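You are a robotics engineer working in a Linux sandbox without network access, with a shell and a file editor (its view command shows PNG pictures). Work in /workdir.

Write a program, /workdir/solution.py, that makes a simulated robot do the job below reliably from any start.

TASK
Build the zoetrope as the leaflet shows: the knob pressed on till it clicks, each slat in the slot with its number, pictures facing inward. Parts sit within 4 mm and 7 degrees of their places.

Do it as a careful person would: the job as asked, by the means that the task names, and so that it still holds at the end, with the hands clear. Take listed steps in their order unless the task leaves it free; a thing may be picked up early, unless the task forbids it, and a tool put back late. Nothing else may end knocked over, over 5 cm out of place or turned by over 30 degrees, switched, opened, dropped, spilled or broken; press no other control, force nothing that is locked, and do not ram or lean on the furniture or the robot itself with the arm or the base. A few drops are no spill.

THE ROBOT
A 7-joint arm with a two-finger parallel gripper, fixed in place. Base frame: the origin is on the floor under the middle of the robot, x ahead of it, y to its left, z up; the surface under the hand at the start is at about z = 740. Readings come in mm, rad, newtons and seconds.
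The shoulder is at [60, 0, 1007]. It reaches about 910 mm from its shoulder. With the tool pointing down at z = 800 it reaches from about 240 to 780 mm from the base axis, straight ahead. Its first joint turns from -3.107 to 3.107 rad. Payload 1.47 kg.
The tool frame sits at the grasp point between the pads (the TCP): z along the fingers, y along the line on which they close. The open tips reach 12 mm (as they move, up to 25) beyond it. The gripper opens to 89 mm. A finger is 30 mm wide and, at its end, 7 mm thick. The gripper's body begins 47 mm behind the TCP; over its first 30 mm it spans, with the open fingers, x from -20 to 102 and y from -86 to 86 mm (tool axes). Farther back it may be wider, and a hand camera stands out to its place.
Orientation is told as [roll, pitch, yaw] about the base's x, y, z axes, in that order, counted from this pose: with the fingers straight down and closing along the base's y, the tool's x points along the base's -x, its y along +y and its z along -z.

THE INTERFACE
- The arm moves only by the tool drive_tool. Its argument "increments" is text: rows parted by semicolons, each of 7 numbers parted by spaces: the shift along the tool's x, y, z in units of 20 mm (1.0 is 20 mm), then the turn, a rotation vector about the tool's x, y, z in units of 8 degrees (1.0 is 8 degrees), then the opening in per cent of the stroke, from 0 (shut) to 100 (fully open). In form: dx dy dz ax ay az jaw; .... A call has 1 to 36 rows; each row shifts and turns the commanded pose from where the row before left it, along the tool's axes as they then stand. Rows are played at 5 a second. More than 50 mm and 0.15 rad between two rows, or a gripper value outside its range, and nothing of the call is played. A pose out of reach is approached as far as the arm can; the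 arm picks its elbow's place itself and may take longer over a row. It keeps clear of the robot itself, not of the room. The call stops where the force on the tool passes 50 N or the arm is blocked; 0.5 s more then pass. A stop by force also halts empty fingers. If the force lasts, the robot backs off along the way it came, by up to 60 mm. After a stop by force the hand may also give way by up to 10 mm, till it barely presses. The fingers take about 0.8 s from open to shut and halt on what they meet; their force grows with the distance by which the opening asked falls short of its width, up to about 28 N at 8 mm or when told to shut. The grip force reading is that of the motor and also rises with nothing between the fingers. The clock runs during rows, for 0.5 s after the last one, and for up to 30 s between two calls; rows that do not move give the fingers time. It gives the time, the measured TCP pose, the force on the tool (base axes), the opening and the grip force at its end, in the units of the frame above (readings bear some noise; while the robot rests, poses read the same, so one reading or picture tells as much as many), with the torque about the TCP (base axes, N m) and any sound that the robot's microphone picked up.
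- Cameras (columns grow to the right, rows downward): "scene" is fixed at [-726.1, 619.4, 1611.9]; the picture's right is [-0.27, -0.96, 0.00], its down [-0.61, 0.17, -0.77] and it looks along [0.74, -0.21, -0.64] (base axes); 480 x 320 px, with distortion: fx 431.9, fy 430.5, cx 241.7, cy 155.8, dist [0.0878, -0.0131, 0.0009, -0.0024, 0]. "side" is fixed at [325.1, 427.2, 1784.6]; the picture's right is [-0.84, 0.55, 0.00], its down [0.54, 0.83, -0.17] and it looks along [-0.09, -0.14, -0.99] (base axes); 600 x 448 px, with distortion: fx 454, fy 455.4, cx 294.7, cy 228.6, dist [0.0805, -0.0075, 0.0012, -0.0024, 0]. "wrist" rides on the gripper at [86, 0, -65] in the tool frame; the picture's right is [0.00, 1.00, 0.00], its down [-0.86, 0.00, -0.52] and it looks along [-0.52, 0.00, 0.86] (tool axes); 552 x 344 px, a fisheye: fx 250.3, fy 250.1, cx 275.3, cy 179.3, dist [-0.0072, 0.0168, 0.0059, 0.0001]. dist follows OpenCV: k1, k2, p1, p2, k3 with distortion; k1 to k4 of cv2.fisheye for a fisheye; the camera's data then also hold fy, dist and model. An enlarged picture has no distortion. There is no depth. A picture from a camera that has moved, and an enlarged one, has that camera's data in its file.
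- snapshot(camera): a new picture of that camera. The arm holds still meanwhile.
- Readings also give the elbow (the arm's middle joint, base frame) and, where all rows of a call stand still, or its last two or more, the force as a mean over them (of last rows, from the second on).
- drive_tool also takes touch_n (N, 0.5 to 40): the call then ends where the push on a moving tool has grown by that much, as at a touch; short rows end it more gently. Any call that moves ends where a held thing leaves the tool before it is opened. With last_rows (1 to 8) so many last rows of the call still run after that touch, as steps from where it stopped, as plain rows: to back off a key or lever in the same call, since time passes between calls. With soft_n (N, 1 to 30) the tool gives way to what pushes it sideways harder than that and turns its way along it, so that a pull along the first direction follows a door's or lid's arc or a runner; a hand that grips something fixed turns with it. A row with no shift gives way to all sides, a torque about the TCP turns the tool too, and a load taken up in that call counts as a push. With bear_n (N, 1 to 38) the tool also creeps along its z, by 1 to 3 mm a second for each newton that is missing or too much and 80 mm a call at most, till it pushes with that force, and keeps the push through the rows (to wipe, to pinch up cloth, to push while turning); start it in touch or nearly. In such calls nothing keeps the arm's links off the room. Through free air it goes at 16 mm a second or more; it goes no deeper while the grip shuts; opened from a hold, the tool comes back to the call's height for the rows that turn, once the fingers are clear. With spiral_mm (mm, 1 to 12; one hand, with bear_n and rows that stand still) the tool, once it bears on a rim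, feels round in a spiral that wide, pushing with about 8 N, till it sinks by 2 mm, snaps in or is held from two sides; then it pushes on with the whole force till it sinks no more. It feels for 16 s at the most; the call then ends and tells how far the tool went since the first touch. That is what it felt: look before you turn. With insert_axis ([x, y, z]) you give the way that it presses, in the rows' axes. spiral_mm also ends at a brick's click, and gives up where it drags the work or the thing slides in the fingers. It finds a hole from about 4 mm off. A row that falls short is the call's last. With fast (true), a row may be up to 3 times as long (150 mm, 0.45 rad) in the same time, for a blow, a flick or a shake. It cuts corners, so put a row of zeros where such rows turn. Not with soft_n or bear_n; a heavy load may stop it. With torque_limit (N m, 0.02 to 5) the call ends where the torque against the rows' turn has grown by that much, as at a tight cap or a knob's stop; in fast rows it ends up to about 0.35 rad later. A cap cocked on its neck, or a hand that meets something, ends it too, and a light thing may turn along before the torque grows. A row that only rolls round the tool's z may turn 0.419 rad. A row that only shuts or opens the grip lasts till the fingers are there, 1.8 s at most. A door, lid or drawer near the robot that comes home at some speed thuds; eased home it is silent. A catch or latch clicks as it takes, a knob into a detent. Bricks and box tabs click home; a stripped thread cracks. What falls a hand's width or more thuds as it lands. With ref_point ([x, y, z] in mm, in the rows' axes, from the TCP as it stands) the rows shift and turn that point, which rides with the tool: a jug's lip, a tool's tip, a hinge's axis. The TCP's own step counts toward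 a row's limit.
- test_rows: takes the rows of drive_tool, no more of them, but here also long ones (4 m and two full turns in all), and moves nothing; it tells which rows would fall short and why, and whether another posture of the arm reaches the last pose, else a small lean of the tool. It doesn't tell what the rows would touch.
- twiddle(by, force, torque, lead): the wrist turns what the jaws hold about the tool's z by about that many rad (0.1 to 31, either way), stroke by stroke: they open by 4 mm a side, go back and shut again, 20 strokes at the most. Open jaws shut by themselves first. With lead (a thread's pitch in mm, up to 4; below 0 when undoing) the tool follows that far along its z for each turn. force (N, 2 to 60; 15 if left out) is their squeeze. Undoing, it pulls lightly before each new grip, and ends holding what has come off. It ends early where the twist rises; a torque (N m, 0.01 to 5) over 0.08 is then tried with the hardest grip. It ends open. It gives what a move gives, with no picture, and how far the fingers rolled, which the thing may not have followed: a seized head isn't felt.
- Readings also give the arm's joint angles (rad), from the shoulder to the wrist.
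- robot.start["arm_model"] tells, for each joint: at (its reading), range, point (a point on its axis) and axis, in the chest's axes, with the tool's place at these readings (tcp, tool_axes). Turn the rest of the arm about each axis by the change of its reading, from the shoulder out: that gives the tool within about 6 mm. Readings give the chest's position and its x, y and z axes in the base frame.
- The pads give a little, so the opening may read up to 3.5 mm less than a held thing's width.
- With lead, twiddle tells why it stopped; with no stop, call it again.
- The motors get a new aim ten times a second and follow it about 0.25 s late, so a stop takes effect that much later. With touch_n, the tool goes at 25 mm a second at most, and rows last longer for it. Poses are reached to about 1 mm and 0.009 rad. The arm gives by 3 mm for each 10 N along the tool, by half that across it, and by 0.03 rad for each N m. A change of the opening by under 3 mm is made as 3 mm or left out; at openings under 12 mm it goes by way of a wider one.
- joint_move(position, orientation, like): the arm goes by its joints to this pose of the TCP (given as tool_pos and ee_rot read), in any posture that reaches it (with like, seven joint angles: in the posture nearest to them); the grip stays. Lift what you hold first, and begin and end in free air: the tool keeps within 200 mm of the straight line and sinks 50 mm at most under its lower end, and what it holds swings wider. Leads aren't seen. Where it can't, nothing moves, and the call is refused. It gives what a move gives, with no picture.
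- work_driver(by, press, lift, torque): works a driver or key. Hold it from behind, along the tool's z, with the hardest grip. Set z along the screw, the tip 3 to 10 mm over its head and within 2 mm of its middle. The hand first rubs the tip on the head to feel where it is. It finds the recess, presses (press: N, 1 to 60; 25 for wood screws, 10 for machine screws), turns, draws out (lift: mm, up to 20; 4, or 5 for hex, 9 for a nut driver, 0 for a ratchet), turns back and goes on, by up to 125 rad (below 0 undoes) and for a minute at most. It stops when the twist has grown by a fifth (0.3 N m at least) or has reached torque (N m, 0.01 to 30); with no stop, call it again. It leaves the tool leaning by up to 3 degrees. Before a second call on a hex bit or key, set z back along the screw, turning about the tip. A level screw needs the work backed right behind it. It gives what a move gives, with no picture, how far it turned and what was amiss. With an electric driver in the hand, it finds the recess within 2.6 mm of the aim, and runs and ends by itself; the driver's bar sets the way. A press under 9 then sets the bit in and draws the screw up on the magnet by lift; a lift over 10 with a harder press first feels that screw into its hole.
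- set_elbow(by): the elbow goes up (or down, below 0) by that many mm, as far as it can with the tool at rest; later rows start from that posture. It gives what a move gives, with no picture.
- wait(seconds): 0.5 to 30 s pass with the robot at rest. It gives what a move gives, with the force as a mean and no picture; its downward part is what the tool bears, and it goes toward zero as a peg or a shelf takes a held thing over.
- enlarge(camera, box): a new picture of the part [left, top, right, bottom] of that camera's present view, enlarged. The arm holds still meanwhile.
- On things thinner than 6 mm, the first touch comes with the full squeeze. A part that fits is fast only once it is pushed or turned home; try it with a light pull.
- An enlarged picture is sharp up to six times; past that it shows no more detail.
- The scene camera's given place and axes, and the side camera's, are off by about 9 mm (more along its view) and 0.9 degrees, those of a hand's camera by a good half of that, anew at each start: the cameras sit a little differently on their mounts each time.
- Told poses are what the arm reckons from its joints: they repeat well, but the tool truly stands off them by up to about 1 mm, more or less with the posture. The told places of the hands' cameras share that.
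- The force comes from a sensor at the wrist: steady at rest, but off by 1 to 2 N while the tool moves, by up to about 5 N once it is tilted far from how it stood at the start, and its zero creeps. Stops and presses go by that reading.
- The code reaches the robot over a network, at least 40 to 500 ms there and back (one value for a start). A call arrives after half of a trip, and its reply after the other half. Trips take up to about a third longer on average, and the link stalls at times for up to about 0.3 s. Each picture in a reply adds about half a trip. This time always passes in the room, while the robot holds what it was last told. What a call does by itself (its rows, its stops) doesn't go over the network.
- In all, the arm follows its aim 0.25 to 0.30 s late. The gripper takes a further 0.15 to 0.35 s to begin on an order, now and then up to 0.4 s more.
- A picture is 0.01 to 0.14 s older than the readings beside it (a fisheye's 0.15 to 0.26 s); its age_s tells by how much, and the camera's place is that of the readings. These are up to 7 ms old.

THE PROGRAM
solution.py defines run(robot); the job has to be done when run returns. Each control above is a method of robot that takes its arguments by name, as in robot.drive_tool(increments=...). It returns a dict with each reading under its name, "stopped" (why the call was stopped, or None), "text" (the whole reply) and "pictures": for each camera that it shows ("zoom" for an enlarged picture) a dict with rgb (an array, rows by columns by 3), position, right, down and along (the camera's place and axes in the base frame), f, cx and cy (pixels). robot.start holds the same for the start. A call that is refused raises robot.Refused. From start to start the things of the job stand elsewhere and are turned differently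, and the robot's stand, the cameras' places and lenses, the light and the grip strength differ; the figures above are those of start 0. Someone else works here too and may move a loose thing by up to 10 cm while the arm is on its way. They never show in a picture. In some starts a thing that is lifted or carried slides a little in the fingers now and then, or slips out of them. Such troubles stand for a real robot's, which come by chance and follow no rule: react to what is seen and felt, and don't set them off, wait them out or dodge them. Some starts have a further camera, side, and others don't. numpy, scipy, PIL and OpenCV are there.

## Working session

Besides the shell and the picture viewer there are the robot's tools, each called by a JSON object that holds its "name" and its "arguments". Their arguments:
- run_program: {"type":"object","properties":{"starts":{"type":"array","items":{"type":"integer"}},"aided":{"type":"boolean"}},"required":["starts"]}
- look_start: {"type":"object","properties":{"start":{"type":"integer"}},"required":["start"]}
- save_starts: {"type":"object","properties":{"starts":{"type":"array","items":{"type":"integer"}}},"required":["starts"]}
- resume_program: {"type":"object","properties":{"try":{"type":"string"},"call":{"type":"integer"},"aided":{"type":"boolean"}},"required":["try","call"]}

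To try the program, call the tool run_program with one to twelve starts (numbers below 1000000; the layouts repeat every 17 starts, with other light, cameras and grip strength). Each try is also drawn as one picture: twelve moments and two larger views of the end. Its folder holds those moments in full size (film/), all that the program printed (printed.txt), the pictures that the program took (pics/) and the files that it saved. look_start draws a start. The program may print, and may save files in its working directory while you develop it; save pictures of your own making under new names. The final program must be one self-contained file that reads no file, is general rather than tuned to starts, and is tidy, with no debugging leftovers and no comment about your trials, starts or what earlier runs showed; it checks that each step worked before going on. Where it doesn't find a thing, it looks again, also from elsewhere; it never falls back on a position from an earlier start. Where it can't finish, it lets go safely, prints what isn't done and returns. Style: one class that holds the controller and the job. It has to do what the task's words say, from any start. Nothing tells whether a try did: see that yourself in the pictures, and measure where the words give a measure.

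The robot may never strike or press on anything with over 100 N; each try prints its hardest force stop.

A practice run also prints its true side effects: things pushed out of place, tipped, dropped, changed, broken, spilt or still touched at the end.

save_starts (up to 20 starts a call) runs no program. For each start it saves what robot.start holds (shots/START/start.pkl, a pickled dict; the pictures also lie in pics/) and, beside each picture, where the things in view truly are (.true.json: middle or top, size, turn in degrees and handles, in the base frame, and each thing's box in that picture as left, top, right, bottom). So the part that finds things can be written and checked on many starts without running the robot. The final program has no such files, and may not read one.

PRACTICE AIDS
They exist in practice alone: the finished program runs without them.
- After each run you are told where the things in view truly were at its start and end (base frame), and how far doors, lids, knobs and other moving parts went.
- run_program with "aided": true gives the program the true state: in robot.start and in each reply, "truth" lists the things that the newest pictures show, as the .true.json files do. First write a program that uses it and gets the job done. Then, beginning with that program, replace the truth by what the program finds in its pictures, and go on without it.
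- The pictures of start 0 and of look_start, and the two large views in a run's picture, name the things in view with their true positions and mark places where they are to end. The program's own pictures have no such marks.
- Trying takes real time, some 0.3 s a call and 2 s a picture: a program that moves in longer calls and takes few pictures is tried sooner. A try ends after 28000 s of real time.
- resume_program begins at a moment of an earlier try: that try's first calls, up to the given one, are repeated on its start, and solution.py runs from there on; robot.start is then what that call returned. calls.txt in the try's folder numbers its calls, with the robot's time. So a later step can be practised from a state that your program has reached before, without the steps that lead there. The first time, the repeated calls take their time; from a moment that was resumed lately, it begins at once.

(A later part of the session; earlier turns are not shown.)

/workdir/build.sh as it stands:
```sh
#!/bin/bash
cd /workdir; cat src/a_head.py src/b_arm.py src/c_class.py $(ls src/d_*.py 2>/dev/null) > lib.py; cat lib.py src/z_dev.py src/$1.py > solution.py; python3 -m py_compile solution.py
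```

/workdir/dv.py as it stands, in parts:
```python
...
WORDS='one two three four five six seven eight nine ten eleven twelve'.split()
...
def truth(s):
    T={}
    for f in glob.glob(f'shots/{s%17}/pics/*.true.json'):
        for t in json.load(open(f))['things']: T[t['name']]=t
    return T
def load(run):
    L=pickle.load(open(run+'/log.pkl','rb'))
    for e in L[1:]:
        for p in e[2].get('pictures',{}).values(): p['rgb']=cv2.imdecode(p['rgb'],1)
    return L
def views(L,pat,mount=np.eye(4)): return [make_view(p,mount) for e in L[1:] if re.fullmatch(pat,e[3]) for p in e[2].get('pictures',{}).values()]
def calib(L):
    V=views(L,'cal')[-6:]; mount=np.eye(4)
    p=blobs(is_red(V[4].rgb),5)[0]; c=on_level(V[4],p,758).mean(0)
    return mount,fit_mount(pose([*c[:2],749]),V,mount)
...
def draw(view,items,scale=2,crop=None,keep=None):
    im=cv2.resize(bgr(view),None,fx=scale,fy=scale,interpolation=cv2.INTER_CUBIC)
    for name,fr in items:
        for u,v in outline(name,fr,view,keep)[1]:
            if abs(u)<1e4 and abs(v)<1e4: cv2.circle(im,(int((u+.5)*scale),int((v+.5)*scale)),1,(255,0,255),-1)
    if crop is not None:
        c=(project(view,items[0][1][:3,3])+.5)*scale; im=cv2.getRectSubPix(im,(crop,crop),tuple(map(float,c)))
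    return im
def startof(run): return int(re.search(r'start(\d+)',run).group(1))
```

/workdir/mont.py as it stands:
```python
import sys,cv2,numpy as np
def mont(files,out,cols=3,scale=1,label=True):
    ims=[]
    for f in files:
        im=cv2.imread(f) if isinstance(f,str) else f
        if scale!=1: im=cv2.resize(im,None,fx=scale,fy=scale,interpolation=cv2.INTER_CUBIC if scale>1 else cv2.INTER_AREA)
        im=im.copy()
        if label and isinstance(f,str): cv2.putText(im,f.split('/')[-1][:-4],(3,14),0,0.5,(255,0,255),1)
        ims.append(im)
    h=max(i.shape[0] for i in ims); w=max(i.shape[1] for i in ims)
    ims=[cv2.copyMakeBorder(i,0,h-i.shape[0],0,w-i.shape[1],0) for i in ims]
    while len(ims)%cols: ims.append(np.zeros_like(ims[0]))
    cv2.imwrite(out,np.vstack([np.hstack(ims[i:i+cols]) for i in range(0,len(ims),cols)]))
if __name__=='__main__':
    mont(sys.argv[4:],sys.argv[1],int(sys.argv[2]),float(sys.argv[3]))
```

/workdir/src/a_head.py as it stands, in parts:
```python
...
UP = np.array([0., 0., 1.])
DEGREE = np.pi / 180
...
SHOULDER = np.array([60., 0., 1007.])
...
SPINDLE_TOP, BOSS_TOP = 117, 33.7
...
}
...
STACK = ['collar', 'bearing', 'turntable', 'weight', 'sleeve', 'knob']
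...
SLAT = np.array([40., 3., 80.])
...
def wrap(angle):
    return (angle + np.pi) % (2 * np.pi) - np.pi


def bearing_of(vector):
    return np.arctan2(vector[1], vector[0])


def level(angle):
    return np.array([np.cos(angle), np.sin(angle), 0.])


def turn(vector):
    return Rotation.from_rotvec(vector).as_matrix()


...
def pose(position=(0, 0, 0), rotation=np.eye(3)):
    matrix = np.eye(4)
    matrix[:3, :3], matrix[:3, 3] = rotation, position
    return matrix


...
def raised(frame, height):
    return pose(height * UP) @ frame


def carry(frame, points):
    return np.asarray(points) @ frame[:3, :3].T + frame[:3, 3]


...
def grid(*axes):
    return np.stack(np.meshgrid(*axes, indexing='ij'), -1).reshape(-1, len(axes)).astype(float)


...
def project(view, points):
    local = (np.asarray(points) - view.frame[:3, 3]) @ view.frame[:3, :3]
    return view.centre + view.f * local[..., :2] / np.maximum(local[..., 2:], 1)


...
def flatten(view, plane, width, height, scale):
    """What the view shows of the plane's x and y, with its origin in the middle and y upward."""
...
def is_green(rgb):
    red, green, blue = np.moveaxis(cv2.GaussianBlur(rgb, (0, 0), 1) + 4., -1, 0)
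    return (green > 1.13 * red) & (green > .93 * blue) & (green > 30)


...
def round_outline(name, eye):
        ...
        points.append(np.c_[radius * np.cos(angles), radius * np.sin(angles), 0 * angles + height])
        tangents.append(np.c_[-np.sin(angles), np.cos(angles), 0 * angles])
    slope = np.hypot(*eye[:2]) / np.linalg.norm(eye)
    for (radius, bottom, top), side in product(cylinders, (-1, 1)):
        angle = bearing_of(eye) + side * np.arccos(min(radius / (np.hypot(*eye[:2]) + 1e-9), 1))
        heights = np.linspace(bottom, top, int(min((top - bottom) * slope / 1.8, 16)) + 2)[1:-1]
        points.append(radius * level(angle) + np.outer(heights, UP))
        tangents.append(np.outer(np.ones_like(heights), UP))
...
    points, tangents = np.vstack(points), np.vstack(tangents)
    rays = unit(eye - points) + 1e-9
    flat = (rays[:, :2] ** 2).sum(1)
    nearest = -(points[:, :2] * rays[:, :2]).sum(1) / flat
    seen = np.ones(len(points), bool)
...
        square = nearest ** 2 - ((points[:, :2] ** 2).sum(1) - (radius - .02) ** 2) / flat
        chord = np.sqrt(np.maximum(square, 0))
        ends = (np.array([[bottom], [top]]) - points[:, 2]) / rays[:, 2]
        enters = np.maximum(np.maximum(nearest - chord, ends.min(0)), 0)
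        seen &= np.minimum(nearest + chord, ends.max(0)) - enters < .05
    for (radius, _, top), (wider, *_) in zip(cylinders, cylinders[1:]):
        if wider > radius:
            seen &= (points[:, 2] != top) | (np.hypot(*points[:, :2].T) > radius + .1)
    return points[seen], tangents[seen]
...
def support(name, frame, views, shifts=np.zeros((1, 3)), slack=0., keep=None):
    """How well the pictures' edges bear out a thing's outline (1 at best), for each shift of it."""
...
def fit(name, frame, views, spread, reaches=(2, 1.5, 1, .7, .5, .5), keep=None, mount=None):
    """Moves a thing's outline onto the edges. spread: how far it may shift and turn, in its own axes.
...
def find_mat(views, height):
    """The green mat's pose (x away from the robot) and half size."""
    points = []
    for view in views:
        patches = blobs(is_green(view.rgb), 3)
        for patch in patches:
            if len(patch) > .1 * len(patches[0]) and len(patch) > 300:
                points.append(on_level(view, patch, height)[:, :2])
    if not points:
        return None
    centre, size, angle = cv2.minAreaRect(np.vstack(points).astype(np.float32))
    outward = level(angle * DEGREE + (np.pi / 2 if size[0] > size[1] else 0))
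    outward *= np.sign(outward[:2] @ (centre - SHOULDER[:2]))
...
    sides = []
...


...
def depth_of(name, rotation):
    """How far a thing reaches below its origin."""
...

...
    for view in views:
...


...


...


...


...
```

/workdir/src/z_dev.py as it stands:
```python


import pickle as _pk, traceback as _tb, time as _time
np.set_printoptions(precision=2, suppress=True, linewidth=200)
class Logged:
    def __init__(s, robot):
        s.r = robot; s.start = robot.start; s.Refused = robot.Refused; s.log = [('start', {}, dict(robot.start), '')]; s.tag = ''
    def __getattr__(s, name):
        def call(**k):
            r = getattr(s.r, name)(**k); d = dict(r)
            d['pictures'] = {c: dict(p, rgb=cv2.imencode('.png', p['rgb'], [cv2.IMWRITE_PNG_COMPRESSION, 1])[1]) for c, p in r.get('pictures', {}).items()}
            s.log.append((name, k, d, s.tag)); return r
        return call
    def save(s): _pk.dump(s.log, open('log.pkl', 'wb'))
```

```bash
cd /workdir; python3 - <<'E'
s=open('src/a_head.py').read()
s=s.replace("BULK = {'turntable': [(95.4, -17, -3.6)], 'base': [(40, 0, 17), (19, 0, BOSS_TOP)]}",
"""FLOOR, RIM = -17, -3.6
BULK = {'turntable': [(93.5, FLOOR, RIM)], 'base': [(40, 0, 17), (19, 0, BOSS_TOP)]}
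SLOT_RADIUS, SLOT_EDGES, NUMBER_RADIUS = 85, (78.1, 81.5, 88.5, 91.8), 64""")
s=s.replace("""    points, tangents = np.vstack(points), np.vstack(tangents)
    rays = unit""","""    if name == 'turntable':
        for angle in np.arange(12) * np.pi / 6:
            points.append(grid(SLOT_EDGES, np.linspace(-17, 17, 6), [RIM]) @ turn(angle * UP).T)
            tangents.append(np.tile(level(angle + np.pi / 2), (len(points[-1]), 1)))
    points, tangents = np.vstack(points), np.vstack(tangents)
    rays = unit""")
s=s.replace("""    for radius, bottom, top in cylinders:
        square""","""    for radius, bottom, top in cylinders + BULK.get(name, []):
        square""")
s=s.replace("""    outward *= np.sign(outward[:2] @ (centre - SHOULDER[:2]))
    return pose([*centre, height], turn(bearing_of(outward) * UP)), np.sort(size) / 2
""","""    outward *= np.sign(outward[:2] @ (centre - SHOULDER[:2]))
    mat = pose([*centre, height], turn(bearing_of(outward) * UP))
    local = (np.vstack(points) - centre) @ mat[:2, :2]
    sides = []
    for axis in (0, 1):
        bands = np.rint(local[:, 1 - axis] / 15)
        strips = [local[bands == band, axis] for band in np.unique(bands)]
        sides.append([np.percentile([strip.min() for strip in strips], 30),
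                      np.percentile([strip.max() for strip in strips], 70)])
    return mat @ pose([*np.mean(sides, 1), 0]), np.diff(sides)[:, 0] / 2
""")
s+='''

def rough_turntable(views, mat, half):
    """Where a dark disc of the turntable's size lies, and in which view it shows best."""
    disc = cv2.circle(np.zeros((113, 113), np.float32), (56, 56), 55, -1, -1)
    cv2.circle(disc, (56, 56), 47, 1, -1)
    best, place = .45, None
    for view in views:
        plane = raised(mat, 12)
        image, shown, local = flatten(view, plane, *(2 * half + 160), .5)
        dark = (~is_green(image) & (np.ptp(image, axis=2) < 30) & (image.max(2) < 150) & shown).astype(np.float32)
        scores = cv2.filter2D(dark, -1, disc / (disc > 0).sum(), borderType=cv2.BORDER_CONSTANT)
        scores *= (np.abs(local[..., :2]) < half).all(2)
        if scores.max() > best:
            best, place = scores.max(), carry(plane, local.reshape(-1, 3)[scores.argmax()])
    return None if place is None else pose([*place[:2], mat[2, 3] + depth_of('turntable', np.eye(3))])


def slot_frame(number):
    """A seated slat's pose in the turntable's frame, whose x points at slot 1."""
    angle = (1 - number) * np.pi / 6
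    return pose(SLOT_RADIUS * level(angle) + (FLOOR + SLAT[2] / 2) * UP, turn((angle - np.pi / 2) * UP))


def strokes(grey):
    """The thin bright lines of a picture with 4 pixels a mm, from 0 to 1."""
    lines = cv2.morphologyEx(np.float32(grey), cv2.MORPH_TOPHAT, np.ones((17, 17)))
    return np.clip(lines / max(np.percentile(lines, 97), 1) * 1.4 - .4, 0, 1)


def number_band(view, table):
    """The turntable's ring of numbers, unrolled clockwise from its x at a quarter degree a column."""
    radii, angles = np.meshgrid(NUMBER_RADIUS + np.arange(36, -37, -1) / 4, np.arange(1440) * -DEGREE / 4, indexing='ij')
    local = np.stack([radii * np.cos(angles), radii * np.sin(angles), 0 * radii + FLOOR], -1)
    pixels = project(view, carry(table, local)).astype(np.float32)
    return strokes(cv2.remap(view.rgb, pixels, None, cv2.INTER_LINEAR).min(2))


def turn_to_numbers(view, table, band=None):
    """Turns a turntable's pose so that its x points at the 1: by a known band, or by the wide 10, 11, 12."""
    seen = number_band(view, table)
    if band is not None:
        spectrum = (np.fft.rfft(seen) * np.fft.rfft(band).conj()).sum(0)
        return table @ pose(rotation=turn(-np.fft.irfft(spectrum).argmax() * DEGREE / 4 * UP))
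    ink = seen.sum(0)
    first = round(-np.angle(np.fft.rfft(ink)[12]) / 12 / DEGREE * 4)
    widths = np.roll(ink, 60 - first).reshape(12, 120) @ np.linspace(-1, 1, 120) ** 2
    first += 120 * np.argmax(sum(np.roll(widths, back) for back in (1, 2, 3)))
    return table @ pose(rotation=turn(-first * DEGREE / 4 * UP))


def glyph(ink):
    """A number's strokes, cut out and brought to one height."""
    count, labels, stats, _ = cv2.connectedComponentsWithStats((ink > .35).astype(np.uint8))
    if count < 2:
        return np.zeros((24, 44), np.float32)
    tall = 1 + np.flatnonzero(stats[1:, cv2.CC_STAT_HEIGHT] > .7 * stats[1:, cv2.CC_STAT_HEIGHT].max())
    left, top, width, height = cv2.boundingRect(np.isin(labels, tall).astype(np.uint8))
    scale = height / 20
    cut = np.array([[scale, 0, left + (width - 1) / 2 - 21.5 * scale], [0, scale, top + (height - 1) / 2 - 11.5 * scale]])
    image = cv2.warpAffine(cv2.GaussianBlur(ink, (0, 0), scale), cut, (44, 24), flags=cv2.WARP_INVERSE_MAP | cv2.INTER_LINEAR)
    return (image - image.mean()) / (np.linalg.norm(image - image.mean()) + 1e-6)


def table_glyphs(view, table):
    planes = [table @ slot_frame(number) @ pose([0, NUMBER_RADIUS - SLOT_RADIUS, -SLAT[2] / 2]) for number in range(1, 13)]
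    return [glyph(strokes(flatten(view, plane, 23, 17, 4)[0].min(2))) for plane in planes]


def slat_glyph(view, slat):
    """The number in the upper part of a slat's picture."""
    plane = slat @ pose([5, -SLAT[1] / 2, 28.5], turn([np.pi / 2, 0, 0]))
    return glyph(strokes(-60 * np.log(flatten(view, plane, 25, 18, 4)[0].max(2) + 10.)))
'''
open('src/a_head.py','w').write(s)
E
./build.sh x_collect; cat > t4.py <<'E'
from dv import *
out=[]; G=[]
for run in sorted(glob.glob('runs/008*')):
    L=load(run); mount,base=calib(L); T=truth(startof(run)); tt=T['slotted turntable']
    V=views(L,'survey',mount); mat,half=find_mat(V,base[2,3])
    t=rough_turntable(V,mat,half); e0=t[:2,3]-tt['centre'][:2]; v=min(V,key=lambda v:np.linalg.norm(v.frame[:2,3]-t[:2,3]))
    t=turn_to_numbers(v,t); a0=bearing_of(t[:3,0])/DEGREE-90-tt['yaw']
    t=fit('turntable',t,[v],[5,5,1e-3,1e-4,1e-4,.05],(3,2,1.5,1,1)); a1=bearing_of(t[:3,0])/DEGREE-90-tt['yaw']
    a2=bearing_of(turn_to_numbers(v,t)[:3,0])/DEGREE-90-tt['yaw']
    g=table_glyphs(v,t); o=''
    row=[x for x in g]
    for fv,n in zip(views(L,'face',mount),(3,7,1)):
        keep=lambda p,view:p[:,2]>mat[2,3]+16
        s0=pose(T['picture slat '+WORDS[n-1]]['centre']+np.array([6,-6,0]),mat[:3,:3]@turn(-np.pi/2*UP))
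        sh=grid(np.arange(-24,24.1,1.2),np.arange(-9,9.1,.8),[0])@s0[:3,:3].T
        sc=support('slat',s0,[fv],sh,.7,keep); s1=pose(sh[sc.argmax()])@s0; s1[2,3]=mat[2,3]+40
        s2=fit('slat',s1,[fv],[2,2,.01,.005,.003,.02],keep=keep)
        x=slat_glyph(fv,s2); row.append(x); c=np.array([(x*y).sum() for y in g]); k=np.argsort(-c)
        o+=' | %d:%d %.2f/%.2f s%.2f %s'%(n,k[0]+1,c[k[0]],c[k[1]],support('slat',s2,[fv],keep=keep)[0],((s2[:3,3]-T['picture slat '+WORDS[n-1]]['centre'])@s2[:3,:3])[:2].round(1))
    G.append(np.hstack(row))
    print(run[9:],(2*half).round(),e0.round(),(t[:2,3]-tt['centre'][:2]).round(1),'%.1f %.2f %.2f s%.2f'%(*(wrap(np.array([a0,a1,a2])*DEGREE)/DEGREE),support('turntable',t,[v])[0]),o)
    if len(out)<4: out+=[draw(v,[('turntable',t)],2,500),draw(fv,[('slat',s2)],2,500,keep)]
G=np.vstack(G); G=cv2.resize(np.clip(G*2000+60,0,255).astype(np.uint8),None,fx=1.7,fy=1.7)
mont(out,'v/m.png',4,.75); im=cv2.imread('v/m.png'); cv2.imwrite('v/m.png',np.vstack([im,cv2.copyMakeBorder(cv2.cvtColor(G,cv2.COLOR_GRAY2BGR),0,0,0,im.shape[1]-G.shape[1],0)]))
E
python3 t4.py
```

```text
start0 [329. 737.] [1. 0.] [0.  1.6] 0.0 0.02 -0.23 s0.90  | 3:3 0.98/0.87 s0.79 [0.4 0.9] | 7:7 0.99/0.75 s0.98 [0.1 0.7] | 1:1 0.98/0.67 s0.79 [-0.2  0.9]
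start1 [329. 739.] [ 1. -1.] [ 1.1 -1.5] 0.5 0.45 0.45 s0.89  | 3:3 0.94/0.85 s0.96 [1.9 0.7] | 7:7 0.97/0.73 s0.97 [ 1.8 -0.9] | 1:1 0.96/0.71 s0.96 [1.7 0.5]
start10 [329. 738.] [-2. -1.] [-0.  -1.5] 0.3 0.36 0.36 s0.92  | 3:3 0.97/0.86 s0.93 [ 0.3 -0.6] | 7:7 0.98/0.75 s0.96 [ 0.1 -1. ] | 1:1 0.97/0.68 s0.96 [-0.1 -1.3]
start11 [329. 739.] [-1.  0.] [-0.8 -0.3] -0.3 -0.13 -0.13 s0.88  | 3:3 0.96/0.88 s0.97 [-0.8  0.6] | 7:7 0.98/0.73 s0.97 [-1.1 -0.8] | 1:1 0.96/0.68 s0.96 [-0.3  0.1]
start12 [327. 736.] [-0.  1.] [0.7 1.3] 0.0 0.15 -0.10 s0.90  | 3:3 0.94/0.83 s0.93 [-1.2  1.5] | 7:7 0.96/0.72 s0.96 [-1.1  1.4] | 1:1 0.96/0.72 s0.92 [-1.1  1.4]
start15 [328. 737.] [-1.  0.] [-0.7  1.6] -0.3 -0.26 -0.51 s0.89  | 3:3 0.95/0.84 s0.97 [-1.2  0.6] | 7:7 0.96/0.72 s0.98 [-1.7  0.4] | 1:1 0.97/0.71 s0.97 [-1.   0.6]
start16 [330. 741.] [1. 2.] [1.3 1.3] -0.2 -0.02 -0.27 s0.90  | 3:3 0.96/0.88 s0.98 [0.2 1.7] | 7:7 0.99/0.74 s0.99 [0.9 0.8] | 1:1 0.98/0.68 s0.97 [0.7 1. ]
start2 [329. 738.] [-3.  2.] [-2.3  1.2] -0.0 0.12 0.12 s0.92  | 3:3 0.96/0.86 s0.88 [-1.   0.3] | 7:7 0.97/0.72 s0.97 [-1.3  0.6] | 1:1 0.96/0.68 s0.65 [-2.5  0.6]
start4 [328. 738.] [-1. -1.] [-0.7 -0.7] 0.0 0.10 -0.15 s0.92  | 3:3 0.98/0.87 s0.98 [0.6 0.4] | 7:7 0.97/0.73 s0.99 [0.4 0.3] | 1:1 0.98/0.70 s0.98 [ 0.5 -0. ]
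start5 [327. 737.] [1. 0.] [0.9 1.2] -0.2 -0.21 -0.46 s0.91  | 3:3 0.92/0.81 s0.93 [-0.3  1.7] | 7:7 0.95/0.72 s0.64 [-0.1  5.5] | 1:1 0.95/0.71 s0.94 [0.  1.6]
start8 [330. 738.] [-3. -1.] [-2.  -1.4] 0.0 0.01 -0.24 s0.91  | 3:3 0.61/0.52 s0.72 [ 1.  -2.5] | 7:7 0.96/0.72 s0.88 [ 1.  -1.6] | 1:1 0.93/0.69 s0.69 [ 1.  -2.1]
start9 [330. 739.] [-2.  1.] [-1.   0.4] -0.3 -0.15 -0.15 s0.87  | 3:3 0.97/0.86 s0.95 [-0.3 -1.2] | 7:7 0.96/0.73 s0.98 [-0.1 -0.5] | 1:1 0.96/0.67 s0.95 [-0.2 -1.4]
```

View /workdir/v/m.png

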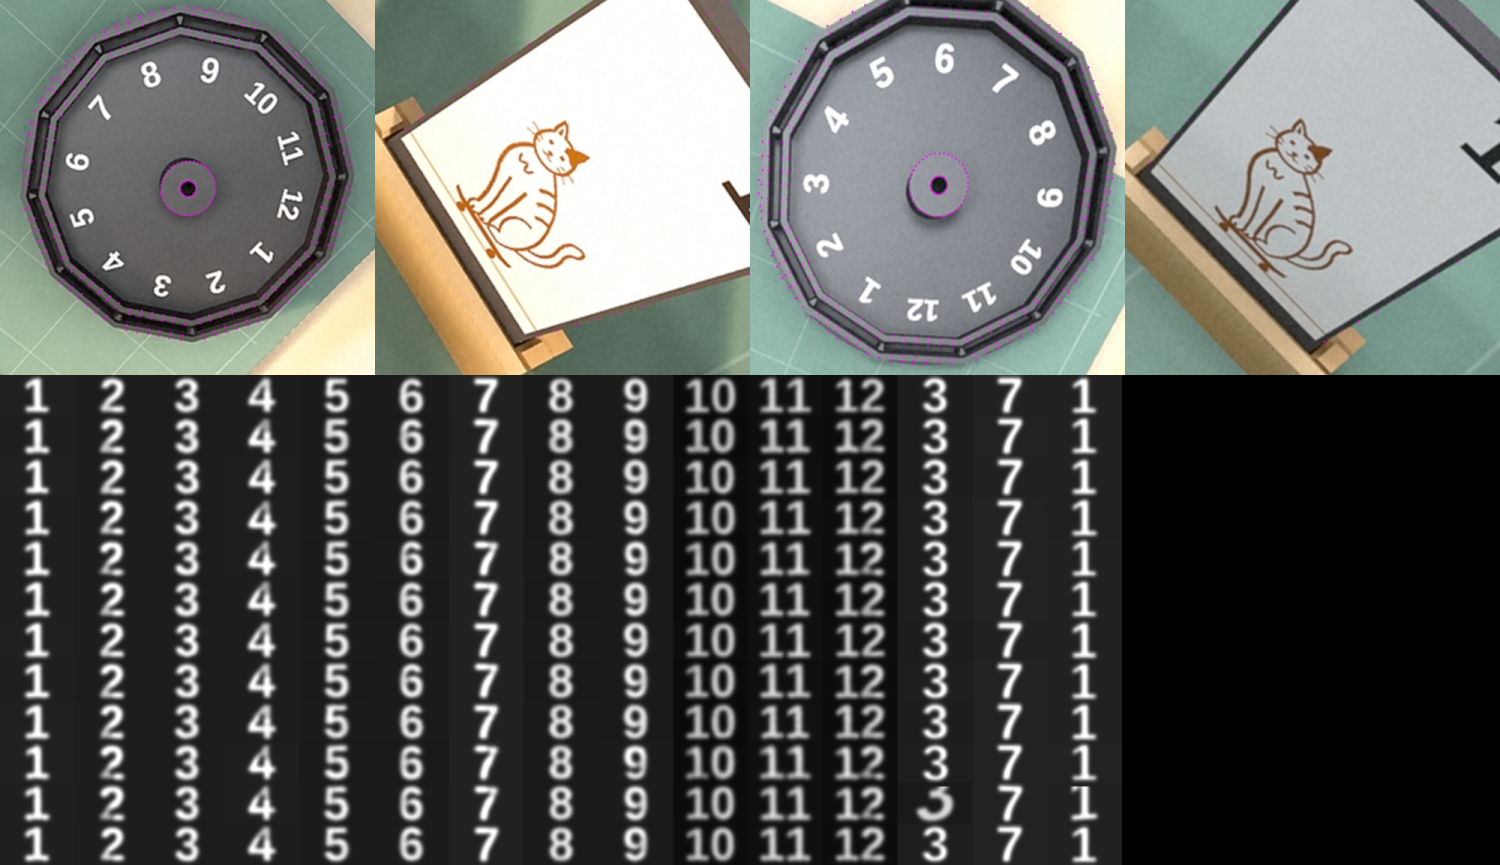

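```bash
cd /workdir; cat > t5.py <<'E'
from dv import *
out=[]
for run in sorted(glob.glob('runs/008*'))[1:7]:
    L=load(run); mount,base=calib(L); T=truth(startof(run))
    V=views(L,'survey',mount); mat,half=find_mat(V,base[2,3])
    fv=views(L,'face',mount)[1]; keep=lambda p,view:p[:,2]>mat[2,3]+16
    s0=pose(T['picture slat seven']['centre'],mat[:3,:3]@turn(-np.pi/2*UP))
    sh=grid(np.arange(-4,4.1,.4),np.arange(-4,4.1,.4),[0])@s0[:3,:3].T
    sc=support('slat',s0,[fv],sh,.3,keep); s1=pose(sh[sc.argmax()])@s0; s1[2,3]=mat[2,3]+40
    s2=fit('slat',s1,[fv],[2,2,.01,.005,.003,.02],(.5,.4,.3),keep=keep)
    im=flatten(fv,s2@pose([0,-1.5,0],turn([np.pi/2,0,0])),50,100,8)[0]
    g=im.astype(float).mean(2); px=np.abs(np.diff(g[200:260].mean(0))); pz=np.abs(np.diff(g[:,70:130].mean(1)))
    from scipy.signal import find_peaks
    print(((find_peaks(px,height=3)[0]+.5)/8-25).round(2),(50-(find_peaks(pz,height=1.5)[0]+.5)/8).round(2))
    out.append(im[:,:,::-1])
mont(out,'v/m.png',6,.6)
E
python3 t5.py
```

```text
[-19.81 -18.94  -8.69  -8.31  -7.69  -6.56  -6.06  -5.44  -4.56  -4.06  -3.56  -2.81  -1.94  -1.19  18.94  19.81] [ 44.81  44.31  41.06  40.44  39.94  18.94  18.56  17.44  16.94 -19.06 -19.69 -22.56 -27.31 -32.56 -44.81]
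[-19.94 -19.06  -8.69  -8.31  -7.69  -7.31  -6.94  -6.69  -6.06  -4.56  -4.06  -3.69  -3.31  -2.94  -2.56  -1.94  -1.31  19.06  19.94  20.31  22.81  23.31] [ 43.31  39.94  39.31  38.94  17.69  17.31  16.31  15.69 -20.06 -20.69 -21.19 -21.81 -23.31 -24.06 -24.69 -27.56 -28.81 -29.56 -34.06 -46.44]
[-20.06 -19.06  -8.31  -7.69  -7.31  -6.69  -6.06  -4.56  -4.06  -1.94  -1.31  19.06  20.06] [ 43.69  43.19  42.81  39.94  38.94  38.44  17.69  17.31  16.19  15.69 -20.69 -21.31 -24.19 -28.81 -34.06]
[-20.06 -19.06  -8.31  -7.69  -7.31  -6.69  -6.06  -4.56  -4.06  -3.69  -2.94  -2.69  -1.94  -1.31  19.19  20.06  22.31] [ 43.69  43.19  39.94  38.94  38.44  17.44  16.94  15.94  15.44 -21.69 -22.44 -25.31 -30.19 -35.56 -48.06]
[-20.06 -19.19  -8.31  -7.81  -7.31  -6.69  -4.56  -3.56  -2.94  -1.94  -1.44  19.19  20.19] [ 42.81  42.31  38.94  37.94  16.69  16.31  15.19  14.69 -21.56 -22.19 -25.06 -29.69 -35.19]
[-20.31 -19.94 -19.06 -18.69  -8.69  -8.31  -7.69  -7.31  -6.94  -6.69  -6.06  -4.56  -4.06  -3.56  -3.31  -2.56  -2.31  -1.94  -1.31  18.69  19.06  19.94  20.31  23.44] [ 43.19  40.31  39.94  38.94  38.56  17.44  17.06  16.69  15.94  15.44 -21.19 -21.81 -22.31 -22.94 -24.69 -25.31 -25.94 -29.19 -29.81 -30.44 -31.06 -34.94 -35.56 -36.31 -48.06]
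```

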